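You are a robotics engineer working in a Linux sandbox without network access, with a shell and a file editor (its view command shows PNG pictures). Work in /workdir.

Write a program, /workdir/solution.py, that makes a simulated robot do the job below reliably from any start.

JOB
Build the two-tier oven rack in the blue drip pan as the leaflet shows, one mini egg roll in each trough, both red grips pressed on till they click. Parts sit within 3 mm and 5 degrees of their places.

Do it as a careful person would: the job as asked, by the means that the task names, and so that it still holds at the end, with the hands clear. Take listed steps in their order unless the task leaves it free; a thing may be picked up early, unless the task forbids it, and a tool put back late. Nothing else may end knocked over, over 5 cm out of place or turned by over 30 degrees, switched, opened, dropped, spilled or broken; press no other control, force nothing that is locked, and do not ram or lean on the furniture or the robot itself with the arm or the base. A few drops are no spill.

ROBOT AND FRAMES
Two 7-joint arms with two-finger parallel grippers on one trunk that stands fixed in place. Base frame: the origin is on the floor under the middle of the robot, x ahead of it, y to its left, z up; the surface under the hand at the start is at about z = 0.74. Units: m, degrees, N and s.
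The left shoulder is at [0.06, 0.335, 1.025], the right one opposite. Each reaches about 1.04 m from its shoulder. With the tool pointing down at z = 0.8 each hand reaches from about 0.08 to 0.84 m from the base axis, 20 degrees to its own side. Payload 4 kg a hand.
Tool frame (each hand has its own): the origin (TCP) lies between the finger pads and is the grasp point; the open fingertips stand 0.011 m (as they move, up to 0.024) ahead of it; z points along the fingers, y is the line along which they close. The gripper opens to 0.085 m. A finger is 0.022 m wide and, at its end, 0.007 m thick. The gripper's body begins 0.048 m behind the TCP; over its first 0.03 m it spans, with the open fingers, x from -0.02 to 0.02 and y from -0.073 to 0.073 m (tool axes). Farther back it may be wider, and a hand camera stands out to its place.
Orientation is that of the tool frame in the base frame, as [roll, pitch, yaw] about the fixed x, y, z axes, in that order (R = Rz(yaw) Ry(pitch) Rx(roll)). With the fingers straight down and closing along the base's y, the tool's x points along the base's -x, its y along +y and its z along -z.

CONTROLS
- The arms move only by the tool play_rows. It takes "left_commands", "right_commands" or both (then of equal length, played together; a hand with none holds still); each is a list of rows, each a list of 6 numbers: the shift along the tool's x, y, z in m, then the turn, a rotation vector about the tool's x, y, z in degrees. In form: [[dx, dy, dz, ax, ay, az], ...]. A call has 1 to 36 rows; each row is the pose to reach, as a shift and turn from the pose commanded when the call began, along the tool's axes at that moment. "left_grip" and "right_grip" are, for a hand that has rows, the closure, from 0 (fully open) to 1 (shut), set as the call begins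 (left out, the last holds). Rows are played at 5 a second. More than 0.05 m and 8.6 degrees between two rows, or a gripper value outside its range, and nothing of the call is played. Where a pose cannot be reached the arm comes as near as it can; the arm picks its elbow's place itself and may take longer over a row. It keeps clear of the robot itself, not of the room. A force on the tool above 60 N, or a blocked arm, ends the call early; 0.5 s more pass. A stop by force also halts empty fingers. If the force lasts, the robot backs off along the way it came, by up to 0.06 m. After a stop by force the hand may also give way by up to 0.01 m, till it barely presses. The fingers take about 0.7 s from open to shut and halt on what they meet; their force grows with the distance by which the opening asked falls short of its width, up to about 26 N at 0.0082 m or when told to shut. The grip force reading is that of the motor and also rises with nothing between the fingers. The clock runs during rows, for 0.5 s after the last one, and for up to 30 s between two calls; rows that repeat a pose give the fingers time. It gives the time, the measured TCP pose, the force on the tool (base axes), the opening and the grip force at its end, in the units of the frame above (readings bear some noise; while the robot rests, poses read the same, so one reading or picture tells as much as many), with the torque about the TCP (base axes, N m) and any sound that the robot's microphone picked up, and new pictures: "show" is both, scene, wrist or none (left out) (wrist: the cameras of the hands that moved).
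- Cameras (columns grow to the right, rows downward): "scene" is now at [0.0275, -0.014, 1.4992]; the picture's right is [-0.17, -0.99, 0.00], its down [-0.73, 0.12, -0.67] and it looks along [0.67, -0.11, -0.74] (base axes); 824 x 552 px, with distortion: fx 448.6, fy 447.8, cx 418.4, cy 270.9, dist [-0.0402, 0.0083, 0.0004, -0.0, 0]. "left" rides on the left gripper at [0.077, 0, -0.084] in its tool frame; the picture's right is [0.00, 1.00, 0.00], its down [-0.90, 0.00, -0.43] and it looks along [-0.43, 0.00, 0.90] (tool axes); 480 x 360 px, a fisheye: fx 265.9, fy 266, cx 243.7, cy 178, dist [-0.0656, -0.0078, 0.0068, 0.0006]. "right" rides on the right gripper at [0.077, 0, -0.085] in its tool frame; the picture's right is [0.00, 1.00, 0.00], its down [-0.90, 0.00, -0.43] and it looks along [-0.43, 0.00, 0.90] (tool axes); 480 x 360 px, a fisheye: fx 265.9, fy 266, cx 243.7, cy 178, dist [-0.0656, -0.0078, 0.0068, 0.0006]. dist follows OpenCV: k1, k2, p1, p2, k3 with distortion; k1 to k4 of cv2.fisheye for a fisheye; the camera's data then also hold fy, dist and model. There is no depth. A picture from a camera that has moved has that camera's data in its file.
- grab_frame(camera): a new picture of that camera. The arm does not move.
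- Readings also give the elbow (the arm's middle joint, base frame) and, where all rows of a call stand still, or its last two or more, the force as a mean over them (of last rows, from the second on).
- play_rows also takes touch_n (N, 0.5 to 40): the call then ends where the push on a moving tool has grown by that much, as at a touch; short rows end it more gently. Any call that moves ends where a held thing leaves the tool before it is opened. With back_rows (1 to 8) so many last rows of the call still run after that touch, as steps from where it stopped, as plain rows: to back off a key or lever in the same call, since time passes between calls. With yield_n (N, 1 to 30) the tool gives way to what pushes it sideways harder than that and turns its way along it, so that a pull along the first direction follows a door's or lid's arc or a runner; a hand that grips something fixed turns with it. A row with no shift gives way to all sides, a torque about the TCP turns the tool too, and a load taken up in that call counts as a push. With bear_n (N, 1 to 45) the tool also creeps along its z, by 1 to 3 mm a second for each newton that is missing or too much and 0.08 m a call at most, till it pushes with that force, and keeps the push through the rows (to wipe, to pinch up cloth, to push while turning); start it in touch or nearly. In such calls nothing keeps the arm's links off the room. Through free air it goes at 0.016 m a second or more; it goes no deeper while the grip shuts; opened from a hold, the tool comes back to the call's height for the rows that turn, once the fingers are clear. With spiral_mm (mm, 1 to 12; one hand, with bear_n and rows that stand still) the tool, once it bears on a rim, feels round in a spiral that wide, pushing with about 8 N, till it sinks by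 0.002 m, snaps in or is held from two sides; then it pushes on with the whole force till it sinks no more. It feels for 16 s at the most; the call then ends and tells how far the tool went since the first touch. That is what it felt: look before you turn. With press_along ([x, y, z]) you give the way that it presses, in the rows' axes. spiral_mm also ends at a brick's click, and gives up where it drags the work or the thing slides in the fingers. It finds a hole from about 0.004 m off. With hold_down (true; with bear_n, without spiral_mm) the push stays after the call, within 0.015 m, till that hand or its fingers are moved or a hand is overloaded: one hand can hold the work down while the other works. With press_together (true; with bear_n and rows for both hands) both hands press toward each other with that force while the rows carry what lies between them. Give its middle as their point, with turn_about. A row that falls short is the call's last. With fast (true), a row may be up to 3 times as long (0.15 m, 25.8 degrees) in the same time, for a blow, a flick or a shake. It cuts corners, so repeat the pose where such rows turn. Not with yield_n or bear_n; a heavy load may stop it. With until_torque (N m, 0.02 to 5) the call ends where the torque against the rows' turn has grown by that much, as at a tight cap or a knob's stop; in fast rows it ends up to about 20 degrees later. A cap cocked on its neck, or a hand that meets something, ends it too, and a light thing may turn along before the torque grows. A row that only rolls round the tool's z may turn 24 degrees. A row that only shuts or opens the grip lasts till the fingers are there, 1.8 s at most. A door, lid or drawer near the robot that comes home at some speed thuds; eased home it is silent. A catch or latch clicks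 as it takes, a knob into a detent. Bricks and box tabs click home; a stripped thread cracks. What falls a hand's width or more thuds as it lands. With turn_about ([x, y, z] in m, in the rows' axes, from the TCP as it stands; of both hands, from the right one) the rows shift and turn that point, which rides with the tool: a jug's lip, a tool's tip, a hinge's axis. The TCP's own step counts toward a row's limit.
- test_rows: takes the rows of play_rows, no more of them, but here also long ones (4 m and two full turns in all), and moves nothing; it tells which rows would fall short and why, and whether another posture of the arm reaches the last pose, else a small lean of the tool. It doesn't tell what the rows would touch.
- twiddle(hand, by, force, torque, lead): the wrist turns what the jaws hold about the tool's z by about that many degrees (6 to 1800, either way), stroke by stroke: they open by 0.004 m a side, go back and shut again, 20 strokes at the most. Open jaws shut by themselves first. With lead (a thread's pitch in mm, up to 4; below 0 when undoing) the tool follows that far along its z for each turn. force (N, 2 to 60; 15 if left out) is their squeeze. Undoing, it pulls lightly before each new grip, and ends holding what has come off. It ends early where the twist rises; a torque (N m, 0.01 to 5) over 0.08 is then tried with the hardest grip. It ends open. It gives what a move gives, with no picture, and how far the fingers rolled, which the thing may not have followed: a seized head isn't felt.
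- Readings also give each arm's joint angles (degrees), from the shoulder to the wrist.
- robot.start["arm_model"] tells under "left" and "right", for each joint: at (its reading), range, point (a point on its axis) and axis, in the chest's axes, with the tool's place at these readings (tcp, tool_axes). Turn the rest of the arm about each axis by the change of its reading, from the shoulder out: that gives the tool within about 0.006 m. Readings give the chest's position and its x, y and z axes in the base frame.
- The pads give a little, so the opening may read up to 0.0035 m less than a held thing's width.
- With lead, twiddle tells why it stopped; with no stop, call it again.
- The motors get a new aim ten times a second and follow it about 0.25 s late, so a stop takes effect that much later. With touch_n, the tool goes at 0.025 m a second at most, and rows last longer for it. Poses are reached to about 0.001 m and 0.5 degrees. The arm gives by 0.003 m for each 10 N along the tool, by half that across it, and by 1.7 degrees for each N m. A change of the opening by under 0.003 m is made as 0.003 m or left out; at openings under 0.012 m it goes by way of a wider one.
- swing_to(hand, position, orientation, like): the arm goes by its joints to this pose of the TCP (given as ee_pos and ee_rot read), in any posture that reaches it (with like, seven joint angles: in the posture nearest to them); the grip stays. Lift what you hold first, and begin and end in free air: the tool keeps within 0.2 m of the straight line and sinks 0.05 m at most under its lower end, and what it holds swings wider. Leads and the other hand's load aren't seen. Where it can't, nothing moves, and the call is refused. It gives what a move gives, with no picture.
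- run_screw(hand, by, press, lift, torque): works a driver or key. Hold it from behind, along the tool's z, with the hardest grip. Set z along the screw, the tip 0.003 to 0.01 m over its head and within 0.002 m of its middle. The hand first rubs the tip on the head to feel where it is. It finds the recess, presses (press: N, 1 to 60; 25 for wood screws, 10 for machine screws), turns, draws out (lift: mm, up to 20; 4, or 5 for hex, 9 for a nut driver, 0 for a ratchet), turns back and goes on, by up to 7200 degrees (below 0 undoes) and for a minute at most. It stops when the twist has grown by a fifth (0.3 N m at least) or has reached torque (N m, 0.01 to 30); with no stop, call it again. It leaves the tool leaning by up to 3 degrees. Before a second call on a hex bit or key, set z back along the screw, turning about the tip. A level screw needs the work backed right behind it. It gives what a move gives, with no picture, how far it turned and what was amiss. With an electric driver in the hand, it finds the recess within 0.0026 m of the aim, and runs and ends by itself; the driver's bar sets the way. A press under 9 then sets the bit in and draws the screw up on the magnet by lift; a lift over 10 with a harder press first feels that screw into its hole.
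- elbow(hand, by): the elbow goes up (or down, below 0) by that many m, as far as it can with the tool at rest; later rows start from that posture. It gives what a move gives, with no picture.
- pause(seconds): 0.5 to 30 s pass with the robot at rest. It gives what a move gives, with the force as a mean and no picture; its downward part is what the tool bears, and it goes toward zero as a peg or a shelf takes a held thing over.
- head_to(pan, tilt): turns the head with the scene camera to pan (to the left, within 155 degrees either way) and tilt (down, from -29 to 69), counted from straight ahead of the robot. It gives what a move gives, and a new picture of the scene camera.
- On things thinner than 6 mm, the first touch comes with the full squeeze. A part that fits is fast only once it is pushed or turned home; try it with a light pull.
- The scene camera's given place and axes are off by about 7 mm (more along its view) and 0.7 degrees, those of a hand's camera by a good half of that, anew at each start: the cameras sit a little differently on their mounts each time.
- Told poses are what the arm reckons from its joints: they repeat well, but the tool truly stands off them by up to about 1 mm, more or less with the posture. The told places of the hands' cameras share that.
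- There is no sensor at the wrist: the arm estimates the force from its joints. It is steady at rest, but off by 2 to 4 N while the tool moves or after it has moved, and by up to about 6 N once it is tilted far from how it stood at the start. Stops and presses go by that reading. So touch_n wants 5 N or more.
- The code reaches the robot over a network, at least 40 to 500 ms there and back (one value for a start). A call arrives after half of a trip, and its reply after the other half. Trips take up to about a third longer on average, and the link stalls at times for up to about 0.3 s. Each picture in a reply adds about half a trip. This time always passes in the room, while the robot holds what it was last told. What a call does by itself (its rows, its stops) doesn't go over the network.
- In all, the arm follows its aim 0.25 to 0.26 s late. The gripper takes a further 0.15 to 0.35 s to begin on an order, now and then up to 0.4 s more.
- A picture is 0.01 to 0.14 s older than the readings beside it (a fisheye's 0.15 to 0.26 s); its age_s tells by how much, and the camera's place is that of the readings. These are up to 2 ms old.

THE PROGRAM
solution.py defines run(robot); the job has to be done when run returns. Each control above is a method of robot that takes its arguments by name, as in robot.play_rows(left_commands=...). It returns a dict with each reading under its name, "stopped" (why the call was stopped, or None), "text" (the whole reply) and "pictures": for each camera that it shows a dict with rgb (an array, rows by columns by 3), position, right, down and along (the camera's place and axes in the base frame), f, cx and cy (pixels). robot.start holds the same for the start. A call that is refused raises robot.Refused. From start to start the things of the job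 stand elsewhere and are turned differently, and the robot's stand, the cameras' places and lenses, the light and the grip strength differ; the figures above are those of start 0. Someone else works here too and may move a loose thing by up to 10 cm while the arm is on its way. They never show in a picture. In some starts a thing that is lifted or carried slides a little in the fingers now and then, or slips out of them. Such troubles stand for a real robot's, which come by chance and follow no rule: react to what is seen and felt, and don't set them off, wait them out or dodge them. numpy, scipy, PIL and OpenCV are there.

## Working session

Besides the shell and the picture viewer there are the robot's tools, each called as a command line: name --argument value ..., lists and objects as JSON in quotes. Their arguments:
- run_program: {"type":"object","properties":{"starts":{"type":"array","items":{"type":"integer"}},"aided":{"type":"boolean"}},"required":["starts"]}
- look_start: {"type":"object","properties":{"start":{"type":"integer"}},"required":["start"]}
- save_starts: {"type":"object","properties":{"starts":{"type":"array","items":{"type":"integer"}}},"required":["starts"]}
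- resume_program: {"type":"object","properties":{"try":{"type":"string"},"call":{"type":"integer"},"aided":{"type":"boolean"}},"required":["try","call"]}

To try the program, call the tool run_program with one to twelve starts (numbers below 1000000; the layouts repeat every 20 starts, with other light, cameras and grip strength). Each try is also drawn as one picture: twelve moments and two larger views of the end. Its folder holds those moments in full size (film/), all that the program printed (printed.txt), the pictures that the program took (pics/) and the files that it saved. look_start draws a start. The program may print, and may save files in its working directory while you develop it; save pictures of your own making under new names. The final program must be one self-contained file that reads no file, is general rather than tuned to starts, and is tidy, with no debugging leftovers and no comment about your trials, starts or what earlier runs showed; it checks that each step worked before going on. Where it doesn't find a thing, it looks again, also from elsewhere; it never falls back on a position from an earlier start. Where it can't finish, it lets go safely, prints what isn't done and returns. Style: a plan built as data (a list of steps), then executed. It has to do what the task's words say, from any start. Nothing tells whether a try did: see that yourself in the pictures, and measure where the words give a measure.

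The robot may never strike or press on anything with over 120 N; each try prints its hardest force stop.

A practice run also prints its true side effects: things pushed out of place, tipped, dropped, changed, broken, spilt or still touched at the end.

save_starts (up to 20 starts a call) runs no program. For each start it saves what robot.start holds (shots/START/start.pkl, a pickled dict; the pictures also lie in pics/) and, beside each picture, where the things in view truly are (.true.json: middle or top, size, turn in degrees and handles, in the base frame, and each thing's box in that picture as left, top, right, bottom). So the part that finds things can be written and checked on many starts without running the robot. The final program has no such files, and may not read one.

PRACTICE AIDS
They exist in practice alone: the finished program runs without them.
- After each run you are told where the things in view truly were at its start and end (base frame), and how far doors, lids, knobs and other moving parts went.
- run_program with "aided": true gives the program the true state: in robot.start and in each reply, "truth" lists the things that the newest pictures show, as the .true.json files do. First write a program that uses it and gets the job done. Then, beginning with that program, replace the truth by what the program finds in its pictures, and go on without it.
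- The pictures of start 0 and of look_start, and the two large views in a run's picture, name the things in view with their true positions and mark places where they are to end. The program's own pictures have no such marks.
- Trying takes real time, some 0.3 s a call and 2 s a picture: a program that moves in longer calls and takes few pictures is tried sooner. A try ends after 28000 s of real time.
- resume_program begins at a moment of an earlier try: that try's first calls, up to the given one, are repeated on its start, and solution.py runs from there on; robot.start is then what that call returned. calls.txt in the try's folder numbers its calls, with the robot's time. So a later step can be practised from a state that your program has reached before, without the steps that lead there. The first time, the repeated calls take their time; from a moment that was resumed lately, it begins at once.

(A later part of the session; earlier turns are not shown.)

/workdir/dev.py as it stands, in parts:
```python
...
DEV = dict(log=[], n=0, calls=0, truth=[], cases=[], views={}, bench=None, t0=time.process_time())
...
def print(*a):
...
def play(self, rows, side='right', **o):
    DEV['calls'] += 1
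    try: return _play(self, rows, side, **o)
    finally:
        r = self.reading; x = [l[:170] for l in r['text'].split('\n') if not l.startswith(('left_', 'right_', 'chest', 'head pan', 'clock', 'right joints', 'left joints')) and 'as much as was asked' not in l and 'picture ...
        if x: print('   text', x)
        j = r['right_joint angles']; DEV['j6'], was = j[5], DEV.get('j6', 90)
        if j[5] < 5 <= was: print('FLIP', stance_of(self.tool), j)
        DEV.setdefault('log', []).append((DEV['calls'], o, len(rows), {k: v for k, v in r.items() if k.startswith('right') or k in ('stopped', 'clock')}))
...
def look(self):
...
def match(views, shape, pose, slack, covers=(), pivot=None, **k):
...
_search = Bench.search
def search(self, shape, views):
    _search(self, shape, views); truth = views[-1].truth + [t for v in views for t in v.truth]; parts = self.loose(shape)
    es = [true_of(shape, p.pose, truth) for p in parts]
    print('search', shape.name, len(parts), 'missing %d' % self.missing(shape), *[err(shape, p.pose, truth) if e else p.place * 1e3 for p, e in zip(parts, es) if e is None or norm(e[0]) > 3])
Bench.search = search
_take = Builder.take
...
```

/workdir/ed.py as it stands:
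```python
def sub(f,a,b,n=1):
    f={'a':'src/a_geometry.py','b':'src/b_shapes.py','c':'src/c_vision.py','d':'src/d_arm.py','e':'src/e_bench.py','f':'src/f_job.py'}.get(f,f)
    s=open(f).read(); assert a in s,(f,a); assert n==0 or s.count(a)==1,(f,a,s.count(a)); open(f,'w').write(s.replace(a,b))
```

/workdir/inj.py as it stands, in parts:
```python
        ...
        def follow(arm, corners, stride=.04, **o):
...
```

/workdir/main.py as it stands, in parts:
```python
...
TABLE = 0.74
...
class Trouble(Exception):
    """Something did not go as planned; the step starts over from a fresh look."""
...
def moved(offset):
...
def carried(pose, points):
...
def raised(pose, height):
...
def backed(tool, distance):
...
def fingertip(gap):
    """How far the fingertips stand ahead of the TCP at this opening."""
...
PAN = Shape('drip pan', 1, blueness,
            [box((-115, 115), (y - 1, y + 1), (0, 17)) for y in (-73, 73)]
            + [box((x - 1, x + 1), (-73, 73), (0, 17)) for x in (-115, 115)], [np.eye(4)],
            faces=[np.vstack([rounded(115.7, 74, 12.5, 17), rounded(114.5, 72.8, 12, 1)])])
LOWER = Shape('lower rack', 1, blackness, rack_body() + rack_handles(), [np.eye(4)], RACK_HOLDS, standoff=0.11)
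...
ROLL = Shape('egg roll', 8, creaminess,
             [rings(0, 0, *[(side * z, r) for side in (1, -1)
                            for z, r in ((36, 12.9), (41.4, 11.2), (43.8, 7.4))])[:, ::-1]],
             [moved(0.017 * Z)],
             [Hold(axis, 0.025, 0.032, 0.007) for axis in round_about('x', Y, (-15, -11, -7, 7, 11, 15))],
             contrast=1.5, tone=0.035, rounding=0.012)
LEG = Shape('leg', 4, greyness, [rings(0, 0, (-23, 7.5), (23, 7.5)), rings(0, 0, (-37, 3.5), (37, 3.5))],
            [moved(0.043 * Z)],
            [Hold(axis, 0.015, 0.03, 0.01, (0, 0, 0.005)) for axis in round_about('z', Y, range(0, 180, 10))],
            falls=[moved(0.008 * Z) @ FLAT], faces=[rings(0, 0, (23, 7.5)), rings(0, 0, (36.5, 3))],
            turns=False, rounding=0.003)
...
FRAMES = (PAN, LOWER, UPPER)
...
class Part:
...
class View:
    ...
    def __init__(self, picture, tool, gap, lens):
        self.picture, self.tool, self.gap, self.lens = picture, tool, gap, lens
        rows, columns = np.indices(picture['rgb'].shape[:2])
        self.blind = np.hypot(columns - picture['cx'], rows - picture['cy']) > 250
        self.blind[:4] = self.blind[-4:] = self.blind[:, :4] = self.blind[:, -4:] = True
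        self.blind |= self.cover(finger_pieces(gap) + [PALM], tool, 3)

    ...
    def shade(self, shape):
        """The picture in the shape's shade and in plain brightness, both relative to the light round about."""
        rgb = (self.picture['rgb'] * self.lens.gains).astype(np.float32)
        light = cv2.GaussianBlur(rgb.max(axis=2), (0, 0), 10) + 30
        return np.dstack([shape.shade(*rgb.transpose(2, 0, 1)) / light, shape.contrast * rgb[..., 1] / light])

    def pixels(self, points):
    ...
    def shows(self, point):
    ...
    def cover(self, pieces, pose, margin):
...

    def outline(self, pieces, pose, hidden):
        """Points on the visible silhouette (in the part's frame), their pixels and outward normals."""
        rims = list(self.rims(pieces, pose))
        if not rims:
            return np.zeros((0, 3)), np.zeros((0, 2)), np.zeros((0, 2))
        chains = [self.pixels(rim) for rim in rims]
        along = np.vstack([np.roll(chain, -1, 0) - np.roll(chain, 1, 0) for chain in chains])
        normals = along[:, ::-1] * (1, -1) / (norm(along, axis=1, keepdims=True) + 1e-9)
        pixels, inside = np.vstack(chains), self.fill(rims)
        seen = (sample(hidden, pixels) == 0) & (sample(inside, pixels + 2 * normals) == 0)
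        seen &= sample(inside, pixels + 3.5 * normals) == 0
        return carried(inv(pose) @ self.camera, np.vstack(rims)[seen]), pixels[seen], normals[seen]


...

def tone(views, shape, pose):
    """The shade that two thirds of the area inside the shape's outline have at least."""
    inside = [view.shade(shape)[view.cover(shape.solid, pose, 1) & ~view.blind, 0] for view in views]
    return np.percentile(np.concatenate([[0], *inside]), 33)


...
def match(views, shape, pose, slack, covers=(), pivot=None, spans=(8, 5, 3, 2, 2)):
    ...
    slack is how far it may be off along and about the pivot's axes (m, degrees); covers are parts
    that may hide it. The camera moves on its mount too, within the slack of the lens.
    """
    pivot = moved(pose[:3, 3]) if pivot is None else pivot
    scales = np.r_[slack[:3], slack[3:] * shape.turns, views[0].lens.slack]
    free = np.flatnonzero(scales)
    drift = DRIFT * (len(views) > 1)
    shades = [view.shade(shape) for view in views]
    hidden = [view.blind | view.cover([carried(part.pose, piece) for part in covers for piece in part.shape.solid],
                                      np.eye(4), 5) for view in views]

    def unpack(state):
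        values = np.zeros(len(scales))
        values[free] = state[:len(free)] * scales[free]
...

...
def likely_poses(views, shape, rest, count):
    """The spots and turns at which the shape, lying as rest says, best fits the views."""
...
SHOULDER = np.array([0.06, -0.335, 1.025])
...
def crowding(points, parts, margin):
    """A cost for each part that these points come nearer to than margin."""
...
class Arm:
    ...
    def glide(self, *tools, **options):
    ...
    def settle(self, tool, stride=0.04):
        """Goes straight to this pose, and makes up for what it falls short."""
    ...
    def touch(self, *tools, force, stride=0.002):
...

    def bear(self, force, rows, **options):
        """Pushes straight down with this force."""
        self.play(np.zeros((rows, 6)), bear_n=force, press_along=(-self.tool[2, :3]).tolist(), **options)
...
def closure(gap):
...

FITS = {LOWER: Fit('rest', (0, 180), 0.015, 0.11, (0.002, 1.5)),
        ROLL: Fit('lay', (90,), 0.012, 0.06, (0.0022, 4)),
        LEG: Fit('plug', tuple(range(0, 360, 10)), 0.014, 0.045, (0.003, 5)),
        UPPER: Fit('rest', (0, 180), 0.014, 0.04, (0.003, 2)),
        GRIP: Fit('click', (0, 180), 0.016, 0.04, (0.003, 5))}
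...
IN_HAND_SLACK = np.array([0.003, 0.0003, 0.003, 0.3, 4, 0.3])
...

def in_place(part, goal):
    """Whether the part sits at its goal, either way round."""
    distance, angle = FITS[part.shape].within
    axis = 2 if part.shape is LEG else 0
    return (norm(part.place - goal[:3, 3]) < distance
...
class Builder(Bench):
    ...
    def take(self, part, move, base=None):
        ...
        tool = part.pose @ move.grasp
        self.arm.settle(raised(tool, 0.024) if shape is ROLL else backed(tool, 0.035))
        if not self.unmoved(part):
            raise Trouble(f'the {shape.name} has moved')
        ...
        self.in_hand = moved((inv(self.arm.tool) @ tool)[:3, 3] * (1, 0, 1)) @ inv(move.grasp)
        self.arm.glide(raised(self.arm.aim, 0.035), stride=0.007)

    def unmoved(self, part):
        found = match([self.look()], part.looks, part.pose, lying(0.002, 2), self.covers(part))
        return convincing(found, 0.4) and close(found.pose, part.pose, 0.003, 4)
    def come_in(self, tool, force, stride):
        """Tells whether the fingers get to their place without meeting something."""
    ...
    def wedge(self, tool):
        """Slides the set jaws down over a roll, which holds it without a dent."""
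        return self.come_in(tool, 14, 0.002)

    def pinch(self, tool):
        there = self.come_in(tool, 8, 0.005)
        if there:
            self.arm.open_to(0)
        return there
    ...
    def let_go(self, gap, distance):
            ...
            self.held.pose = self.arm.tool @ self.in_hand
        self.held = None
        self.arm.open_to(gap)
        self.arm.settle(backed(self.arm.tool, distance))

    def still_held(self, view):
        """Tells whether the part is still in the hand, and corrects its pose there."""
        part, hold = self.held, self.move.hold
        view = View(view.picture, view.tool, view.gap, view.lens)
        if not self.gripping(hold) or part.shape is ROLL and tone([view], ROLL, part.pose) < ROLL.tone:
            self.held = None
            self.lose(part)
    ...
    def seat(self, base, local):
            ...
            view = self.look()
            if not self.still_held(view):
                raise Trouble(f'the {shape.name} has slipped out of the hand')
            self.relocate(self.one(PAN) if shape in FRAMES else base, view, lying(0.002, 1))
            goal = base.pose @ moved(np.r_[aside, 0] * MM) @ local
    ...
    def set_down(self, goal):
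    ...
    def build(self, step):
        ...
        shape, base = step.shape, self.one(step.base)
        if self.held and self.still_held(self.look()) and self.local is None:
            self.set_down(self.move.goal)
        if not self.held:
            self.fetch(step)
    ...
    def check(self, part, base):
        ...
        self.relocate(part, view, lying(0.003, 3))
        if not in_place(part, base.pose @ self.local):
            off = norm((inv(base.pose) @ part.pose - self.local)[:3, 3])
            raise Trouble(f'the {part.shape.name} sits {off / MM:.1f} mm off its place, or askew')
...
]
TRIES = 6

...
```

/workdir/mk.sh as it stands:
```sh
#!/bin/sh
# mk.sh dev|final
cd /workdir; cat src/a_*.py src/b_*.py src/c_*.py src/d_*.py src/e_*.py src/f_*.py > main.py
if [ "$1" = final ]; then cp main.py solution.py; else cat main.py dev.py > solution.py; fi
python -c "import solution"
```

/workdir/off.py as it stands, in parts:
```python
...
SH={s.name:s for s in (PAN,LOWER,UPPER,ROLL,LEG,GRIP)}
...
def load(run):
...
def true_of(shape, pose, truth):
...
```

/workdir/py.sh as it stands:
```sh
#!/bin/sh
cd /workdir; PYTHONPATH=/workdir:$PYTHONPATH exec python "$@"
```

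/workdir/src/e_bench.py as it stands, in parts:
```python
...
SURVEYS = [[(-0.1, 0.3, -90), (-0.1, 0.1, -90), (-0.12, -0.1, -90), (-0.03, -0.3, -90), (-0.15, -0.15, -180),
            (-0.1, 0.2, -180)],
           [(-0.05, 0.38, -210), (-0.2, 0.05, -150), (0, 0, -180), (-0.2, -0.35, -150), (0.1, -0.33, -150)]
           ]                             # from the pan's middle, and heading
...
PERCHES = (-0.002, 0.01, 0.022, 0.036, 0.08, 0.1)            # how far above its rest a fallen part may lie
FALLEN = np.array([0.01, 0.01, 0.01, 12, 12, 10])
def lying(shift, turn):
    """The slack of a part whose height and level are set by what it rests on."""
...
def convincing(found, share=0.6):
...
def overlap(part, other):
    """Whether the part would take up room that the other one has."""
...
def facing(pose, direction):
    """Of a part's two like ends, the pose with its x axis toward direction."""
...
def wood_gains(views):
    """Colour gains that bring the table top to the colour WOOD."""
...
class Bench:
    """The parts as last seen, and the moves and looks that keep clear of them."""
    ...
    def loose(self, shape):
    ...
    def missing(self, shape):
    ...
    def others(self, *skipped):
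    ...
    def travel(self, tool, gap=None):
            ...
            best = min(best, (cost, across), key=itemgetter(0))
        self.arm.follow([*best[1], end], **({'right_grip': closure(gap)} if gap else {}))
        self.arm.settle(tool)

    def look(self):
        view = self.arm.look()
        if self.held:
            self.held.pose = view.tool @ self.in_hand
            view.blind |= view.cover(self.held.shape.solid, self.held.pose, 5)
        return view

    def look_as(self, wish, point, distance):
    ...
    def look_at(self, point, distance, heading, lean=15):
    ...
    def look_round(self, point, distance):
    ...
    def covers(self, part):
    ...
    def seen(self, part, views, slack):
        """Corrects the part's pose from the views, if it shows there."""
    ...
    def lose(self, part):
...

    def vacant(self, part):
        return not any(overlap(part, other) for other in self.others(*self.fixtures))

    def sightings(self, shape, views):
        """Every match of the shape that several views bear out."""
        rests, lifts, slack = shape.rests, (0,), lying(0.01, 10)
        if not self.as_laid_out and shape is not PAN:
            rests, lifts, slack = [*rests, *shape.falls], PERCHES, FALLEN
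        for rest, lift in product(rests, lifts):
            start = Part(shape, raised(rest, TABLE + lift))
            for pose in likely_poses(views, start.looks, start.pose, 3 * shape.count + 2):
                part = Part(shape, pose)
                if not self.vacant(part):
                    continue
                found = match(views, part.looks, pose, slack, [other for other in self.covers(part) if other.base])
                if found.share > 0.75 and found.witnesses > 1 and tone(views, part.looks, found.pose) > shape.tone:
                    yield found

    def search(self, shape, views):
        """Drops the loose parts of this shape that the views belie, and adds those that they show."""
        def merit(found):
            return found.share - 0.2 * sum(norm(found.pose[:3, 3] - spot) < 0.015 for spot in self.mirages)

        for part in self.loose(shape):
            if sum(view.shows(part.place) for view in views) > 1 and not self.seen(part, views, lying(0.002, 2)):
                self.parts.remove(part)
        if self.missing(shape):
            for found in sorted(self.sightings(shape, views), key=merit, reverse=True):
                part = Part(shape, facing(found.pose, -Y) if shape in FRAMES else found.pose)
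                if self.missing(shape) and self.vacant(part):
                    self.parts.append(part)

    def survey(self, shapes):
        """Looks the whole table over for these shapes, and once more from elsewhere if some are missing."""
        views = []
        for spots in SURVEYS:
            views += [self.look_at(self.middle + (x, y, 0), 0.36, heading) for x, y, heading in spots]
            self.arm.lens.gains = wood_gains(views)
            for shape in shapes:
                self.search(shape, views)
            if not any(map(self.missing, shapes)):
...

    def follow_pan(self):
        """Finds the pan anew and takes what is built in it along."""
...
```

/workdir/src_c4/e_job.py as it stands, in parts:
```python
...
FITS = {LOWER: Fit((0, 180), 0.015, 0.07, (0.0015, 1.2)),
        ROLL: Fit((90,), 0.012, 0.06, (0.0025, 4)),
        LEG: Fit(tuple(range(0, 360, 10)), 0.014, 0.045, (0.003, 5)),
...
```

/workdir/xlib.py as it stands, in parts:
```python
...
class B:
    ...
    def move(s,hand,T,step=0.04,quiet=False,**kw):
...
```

```bash
cd /workdir; cat > tmp/e2.py <<'EOF'
from ed import sub
sub('c', '''        self.picture, self.tool, self.gap, self.lens = picture, tool, gap, lens
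''', '''        self.picture, self.tool, self.gap, self.lens, self.shades = picture, tool, gap, lens, {}
''')
sub('c', '''        rgb = (self.picture['rgb'] * self.lens.gains).astype(np.float32)
        light = cv2.GaussianBlur(rgb.max(axis=2), (0, 0), 10) + 30
        return np.dstack([shape.shade(*rgb.transpose(2, 0, 1)) / light, shape.contrast * rgb[..., 1] / light])
''', '''        if shape not in self.shades:
            rgb = (self.picture['rgb'] * self.lens.gains).astype(np.float32)
            light = cv2.GaussianBlur(rgb.max(axis=2), (0, 0), 10)[..., None] + 30
            self.shades[shape] = np.dstack([shape.shade(*rgb.transpose(2, 0, 1)), shape.contrast * rgb[..., 1]]) / light
        return self.shades[shape]
''')
sub('c', '''    def outline(self, pieces, pose, hidden):
''', '''    def hidden(self, parts):
        """Where the hand, the picture's border or these parts block the view."""
        pieces = [carried(part.pose, piece) for part in parts for piece in part.shape.solid]
        return self.blind | self.cover(pieces, np.eye(4), 5)

    def outline(self, pieces, pose, hidden):
''')
sub('c', '''    hidden = [view.blind | view.cover([carried(part.pose, piece) for part in covers for piece in part.shape.solid],
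                                      np.eye(4), 5) for view in views]
''', '''    hidden = [view.hidden(covers) for view in views]
''')
sub('c', '''def tone(views, shape, pose):
    """The shade that two thirds of the area inside the shape's outline have at least."""
    inside = [view.shade(shape)[view.cover(shape.solid, pose, 1) & ~view.blind, 0] for view in views]
    return np.percentile(np.concatenate([[0], *inside]), 33)
''', '''def stands_out(views, part, twins=()):
    """Whether a good share of the part shows beside its twins, and two thirds of that in its own tone."""
    insides = [view.cover(part.shape.solid, part.pose, 1) & ~view.blind for view in views]
    own = np.concatenate([view.shade(part.looks)[inside & ~view.hidden(twins), 0]
                          for view, inside in zip(views, insides)])
    return len(own) > 0.3 * np.sum(insides) and np.percentile(own, 33) > part.shape.tone
''')
sub('f', '''tone([view], ROLL, part.pose) < ROLL.tone:''', '''not stands_out([view], part):''')
old = open('src/e_bench.py').read()
a = old.index('    def vacant(self, part):'); b = old.index('    def follow_pan(self):')
new = '''    def vacant(self, part):
        return not any(overlap(part, other) for other in self.others(part, *self.fixtures))

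    def genuine(self, part, views):
        """Whether the part is more than a second sighting of known ones."""
        twins = [other for other in self.others(part) if other.shape is part.shape]
        return self.vacant(part) and stands_out(views, part, twins)

    def sightings(self, shape, views):
        """Every match of the shape that several views bear out."""
        rests, lifts, slack = shape.rests, (0,), lying(0.01, 10)
        if not self.as_laid_out and shape is not PAN:
            rests, lifts, slack = [*rests, *shape.falls], PERCHES, FALLEN
        for rest, lift in product(rests, lifts):
            start = Part(shape, raised(rest, TABLE + lift))
            for pose in likely_poses(views, start.looks, start.pose, 3 * shape.count + 2):
                part = Part(shape, pose)
                if not self.vacant(part):
                    continue
                found = match(views, part.looks, pose, slack, [other for other in self.covers(part) if other.base])
                if found.share > 0.75 and found.witnesses > 1:
                    yield found

    def search(self, shape, views):
        """Drops the loose parts of this shape that the views belie; adds and returns those that they show."""
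        def merit(found):
            return found.share - 0.2 * sum(norm(found.pose[:3, 3] - spot) < 0.015 for spot in self.mirages)

        for part in self.loose(shape):
            if sum(view.shows(part.place) for view in views) > 1 and not self.seen(part, views, lying(0.002, 2)):
                self.parts.remove(part)
        known = len(self.parts)
        if self.missing(shape):
            for found in sorted(self.sightings(shape, views), key=merit, reverse=True):
                part = Part(shape, facing(found.pose, -Y) if shape in FRAMES else found.pose)
                if self.missing(shape) and self.genuine(part, views):
                    self.parts.append(part)
        return self.parts[known:]

    def sweeps(self, lost=None):
        """Sets of views, taken as they are asked for: round the spot where a part was lost, then of the whole table."""
        if lost in self.lost_at:
            yield self.look_round(self.lost_at.pop(lost), 0.33 if lost in FRAMES else 0.27)
        views = []
        for spots in SURVEYS:
            views += [self.look_at(self.middle + (x, y, 0), 0.36, heading) for x, y, heading in spots]
            self.arm.lens.gains = wood_gains(views)
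            yield views

    def survey(self, shapes):
        for views in self.sweeps():
            for shape in shapes:
                self.search(shape, views)
            if not any(map(self.missing, shapes)):
                return
        unseen = [shape.name for shape in shapes if not self.loose(shape)]
        if unseen:
            raise Trouble('found no ' + ' and no '.join(unseen))

    def confirm(self, part):
        """Measures a newly found part from close by, or drops it as a mirage; returns the views."""
        views = self.look_round(part.place, 0.23 if part.shape in FRAMES else 0.17)
        spot, slack = part.place, lying(0.01, 10) if part.shape is PAN else FALLEN
        if not (self.seen(part, views, slack) and self.genuine(part, views)):
            self.parts.remove(part)
            self.mirages.append(spot)
        return views

    def find(self, shape):
        """Looks for the missing parts of this shape."""
        for views in self.sweeps(shape):
            for _ in range(3):
                near = [view for part in self.search(shape, views) for view in self.confirm(part)]
                if not self.missing(shape):
                    return
                if not near:
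                    break
                views = views[:6] + near
        if not self.loose(shape):
            raise Trouble(f'found no {shape.name}')

'''
open('src/e_bench.py','w').write(old[:a]+new+old[b:])
sub('e', '''        self.arm.follow([*best[1], end], **({'right_grip': closure(gap)} if gap else {}))
        self.arm.settle(tool)
''', '''        tight = crowding(carried(tool, points), others, 0.016) > 1
        self.arm.follow(best[1] if tight else [*best[1], end], **({'right_grip': closure(gap)} if gap else {}))
        (self.arm.feel_to if tight else self.arm.settle)(tool)
''')
sub('d', '''    def bear(self, force, rows, **options):
''', '''    def feel_to(self, tool):
        if self.touch(tool, force=14, stride=0.005):
            raise Trouble('something is in the way')
        self.settle(tool)

    def bear(self, force, rows, **options):
''')
sub('f', '''        self.arm.settle(raised(tool, 0.024) if shape is ROLL else backed(tool, 0.035))
''', '''        self.arm.feel_to(raised(tool, 0.024) if shape is ROLL else backed(tool, 0.035))
        empty = self.arm.gap
''')
sub('f', '''        self.arm.glide(raised(self.arm.aim, 0.035), stride=0.007)
''', '''        self.arm.glide(raised(self.arm.aim, 0.035), stride=0.007)
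        if shape is ROLL and self.arm.gap < empty + 0.00015:
            self.slipped()
''')
sub('f', '''        """Slides the set jaws down over a roll, which holds it without a dent."""
        return self.come_in(tool, 14, 0.002)
''', '''        """Slides the set jaws down over a roll, which holds it without a dent."""
        there = self.come_in(tool, 14, 0.002)
        short = (self.arm.tool - tool)[2, 3]
        if there and short > 0.0008:
            self.arm.touch(raised(self.arm.aim, -short), force=8)
        return there
''')
sub('f', '''    def still_held(self, view):
        """Tells whether the part is still in the hand, and corrects its pose there."""
''', '''    def slipped(self):
        part, self.held = self.held, None
        part.pose = self.arm.tool @ self.in_hand
        self.lose(part)
        raise Trouble(f'the {part.shape.name} has slipped out of the hand')

    def check_hold(self, view):
        """Makes sure that the part is still in the hand, and corrects its pose there."""
''')
sub('f', '''            self.held = None
            self.lose(part)
            return False
        if part.shape is not LEG:
            found = match([view], part.looks, part.pose, IN_HAND_SLACK,
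                          pivot=view.tool @ moved((fingertip(hold.width) - 0.008) * Z))
            if convincing(found) and part.shape is not ROLL:
                part.pose, self.in_hand = found.pose, inv(view.tool) @ found.pose
        return True
''', '''            self.slipped()
        if part.shape is not LEG:
            found = match([view], part.looks, part.pose, IN_HAND_SLACK,
                          pivot=view.tool @ moved((fingertip(hold.width) - 0.008) * Z))
            if convincing(found) and part.shape is not ROLL:
                part.pose, self.in_hand = found.pose, inv(view.tool) @ found.pose
''')
sub('f', '''            if not self.still_held(view):
                raise Trouble(f'the {shape.name} has slipped out of the hand')
''', '''            self.check_hold(view)
''')
sub('f', '''        if self.held and self.still_held(self.look()) and self.local is None:
            self.set_down(self.move.goal)
''', '''        if self.held:
            self.check_hold(self.look())
            if self.local is None:
                self.set_down(self.move.goal)
''')
sub('f', '''        if self.missing(shape):
            self.find(shape)
        part = max(self.loose(shape), key=lambda part: (
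            norm(part.place - base.place) < 0.12, -part.snags, norm(part.place - SHOULDER)))
''', '''        if self.loose(shape) and min(part.snags for part in self.loose(shape)) > 1:
            self.lose(self.loose(shape)[0])
        if self.missing(shape):
            self.find(shape)
        part = max(self.loose(shape), key=lambda part: (
            2 * (norm(part.place - base.place) < 0.12) - part.snags, norm(part.place - SHOULDER)))
''')
sub('f', 'TRIES = 6', 'TRIES = 8')
sub('dev.py', '''    _search(self, shape, views); truth''', '''    new = _search(self, shape, views); truth''')
sub('dev.py', '''if e is None or norm(e[0]) > 3])
Bench.search''', '''if e is None or norm(e[0]) > 3], 'cpu %.0f' % (time.process_time() - DEV['t0'])); return new
Bench.search''')
sub('dev.py', "and 'picture' not in l]", "and 'picture' not in l and 'stops so far' not in l]")
EOF
./py.sh tmp/e2.py && ./mk.sh dev && grep -n "still_held\|tone(" src/*.py inj.py dev.py; cat inj.py mki.sh
```

```text
# ================================================================ FAULT INJECTION
import random
RNG = random.Random(int(SEED))
_seat = Builder.seat
COUNT = Counter()
def seat(self, base, local):
    shape = self.held.shape; COUNT[shape] += 1; arm = self.arm
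    kind = FAULTS.get((shape.name, COUNT[shape]))
    if kind == 'slide':
        tw = np.array([RNG.uniform(-6, 6) * MM, 0, RNG.uniform(-4, 4) * MM, 0, RNG.uniform(-10, 10), 0]); p = moved(.016 * Z)
        self.in_hand = p @ nudged(tw) @ inv(p) @ self.in_hand; print('INJECT slide', shape.name, tw * [1e3, 1e3, 1e3, 1, 1, 1])
    elif kind is not None:
        frac = RNG.uniform(*kind); _follow = Arm.follow
        def follow(arm, corners, stride=.04, **o):
            Arm.follow = _follow
            S = stances_between([arm.stance, *corners], stride); k = max(1, int(frac * len(S)))
            rows = [twist_of(inv(arm.aim) @ tool_at(s)) for s in S[:k]]
            for j in range(0, k, 12):
                arm.play([twist_of(inv(arm.aim) @ tool_at(s)) for s in S[j:min(j + 12, k)]])
            gap = arm.gap; kick = nudged([RNG.uniform(-.006, .006), 0, 0, RNG.uniform(-3, 3), RNG.uniform(-6, 6), RNG.uniform(-3, 3)])
            arm.play([twist_of(kick)]); arm.open_to(gap + .012); arm.play(np.zeros((4, 6)))
            if shape is not ROLL and frac < .97: arm.open_to(0)
            print('INJECT drop', shape.name, '%.2f' % frac, (arm.tool @ self.in_hand)[:3, 3] * 1e3, 'from base', ((arm.tool @ self.in_hand)[:3, 3] - base.place) * 1e3)
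            raise Trouble('injected drop')
        Arm.follow = follow
    return _seat(self, base, local)
Builder.seat = seat
#!/bin/sh
# mki.sh seed "faults dict"
cd /workdir; ./mk.sh dev; (cat main.py dev.py; echo "SEED = $1"; echo "FAULTS = $2"; sed 's/^RNG = .*/RNG = random.Random()/' inj.py) > solution.py; python -c "import solution"
```

```bash
cd /workdir; cat > tmp/rchk.py <<'EOF'
from off import *
rows=[]
for r in sorted(x for a in sys.argv[1:] for x in glob.glob(f'/workdir/runs/{a}*')):
    d=load(r+'/dev.pkl'); C=d['cases']; V=d['views']; heldfit=None
    for k,c in enumerate(C):
        if c['shape']=='egg roll' and c['pivot'] is not None: heldfit=c; hb=next(x for x in C[k+1:] if 'rack' in x['shape'])
        if c['shape']=='egg roll' and c['pivot'] is None and len(c['views'])==1 and abs(c['slack'][0]-.003)<1e-9 and heldfit is not None and 'rack' in C[k-1]['shape']:
            base=C[k-1]; v=V[c['views'][0]]; B=base['out'][0]; est=(inv(B)@c['out'][0])[:3,3]*1e3
            e=true_of(ROLL,c['out'][0],v['truth']); b=true_of(SH[base['shape']],B,v['truth'])
            if not e or not b: continue
            tr=B[:3,:3].T@(np.array(e[2]['centre'])-b[2]['centre'])*1e3
            s=np.sign(v['tool'][:3,0]@B[:3,1]); hv=V[heldfit['views'][0]]
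            hx=(hv['tool'][:3,:3].T@(heldfit['out'][0]-heldfit['pose'])[:3,3])*1e3
            rows.append((s*est[1],s*tr[1],hx[0],hx[2],abs(abs(est[0])-min((22,66),key=lambda x:abs(x-abs(est[0])))),np.degrees(np.arcsin(v['tool'][2,0])))); heldfit=None
A=np.array(rows); print(len(A),'est, true (along tool x), heldfit dx dz, lateral, lean'); print('mean',A.mean(0),'sd',A.std(0),'max',abs(A).max(0))
print('est-true',(A[:,0]-A[:,1]).mean(),(A[:,0]-A[:,1]).std(),abs(A[:,0]-A[:,1]).max())
X_=np.c_[A[:,2],A[:,3],np.ones(len(A))]; w=np.linalg.lstsq(X_,(A[:,0]+A[:,1])/2,rcond=None)[0]; print('regress',w,((A[:,0]+A[:,1])/2).std(),((A[:,0]+A[:,1])/2-X_@w).std())
print(A[np.argsort(-abs(A[:,1]))[:10]])
EOF
./py.sh tmp/rchk.py 036 037 030
```

```text
163 est, true (along tool x), heldfit dx dz, lateral, lean
mean [ 0.17 -0.05  0.43 -0.61  0.53  3.24] sd [0.72 0.84 0.67 0.88 0.3  7.99] max [ 3.25  3.16  2.49  5.01  1.69 29.5 ]
est-true 0.2146856895232047 0.4098342464750629 1.5250489449128355
regress [ 0.63  0.22 -0.08] 0.755723729576527 0.6664764893273827
[[-3.25 -3.16 -2.49 -0.73  0.58 22.2 ]
 [ 2.21  2.51  0.76 -0.8   0.12 -0.1 ]
 [ 1.4   2.34  0.72 -0.9   0.5   0.  ]
 [-0.79 -2.32  0.35 -0.67  0.09  0.1 ]
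 [ 2.03  2.21  1.28 -0.6   0.2   0.  ]
 [ 1.96  2.1   0.84  0.56  1.69 19.9 ]
 [-1.35 -2.08  0.53  0.78  0.56 -0.3 ]
 [ 1.43  1.78  1.73 -2.17  0.27 14.5 ]
 [-0.55 -1.68  0.05 -0.23  1.01 -0.2 ]
 [ 1.65  1.61  0.49 -0.35  0.44  0.1 ]]
```

```bash
cd /workdir; cat > tmp/e3.py <<'EOF'
from ed import sub
sub('f', '''        if part.shape is not LEG:
            found = match([view], part.looks, part.pose, IN_HAND_SLACK,
                          pivot=view.tool @ moved((fingertip(hold.width) - 0.008) * Z))
            if convincing(found) and part.shape is not ROLL:
''', '''        if part.shape not in (ROLL, LEG):
            found = match([view], part.looks, part.pose, IN_HAND_SLACK,
                          pivot=view.tool @ moved((fingertip(hold.width) - 0.008) * Z))
            if convincing(found):
''')
sub('f', "0.012, 0.06, (0.0022, 4))", "0.012, 0.06, (0.0025, 4))")
sub('f', "0.015, 0.11, (0.002, 1.5))", "0.015, 0.11, (0.0025, 2))")
sub('f', '''def in_place(part, goal):
    """Whether the part sits at its goal, either way round."""
    distance, angle = FITS[part.shape].within
''', '''def in_place(part, goal, strictly=False):
    """Whether the part sits at its goal, either way round."""
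    distance, angle = np.multiply(FITS[part.shape].within, 0.75 if strictly else 1)
''')
sub('f', '''        if not in_place(part, base.pose @ self.local):
''', '''        if not in_place(part, base.pose @ self.local, strictly=part.shape in (LOWER, ROLL) and part.snags < 2):
''')
EOF
./py.sh tmp/e3.py && ./mk.sh dev
```

```text
(no output)
```

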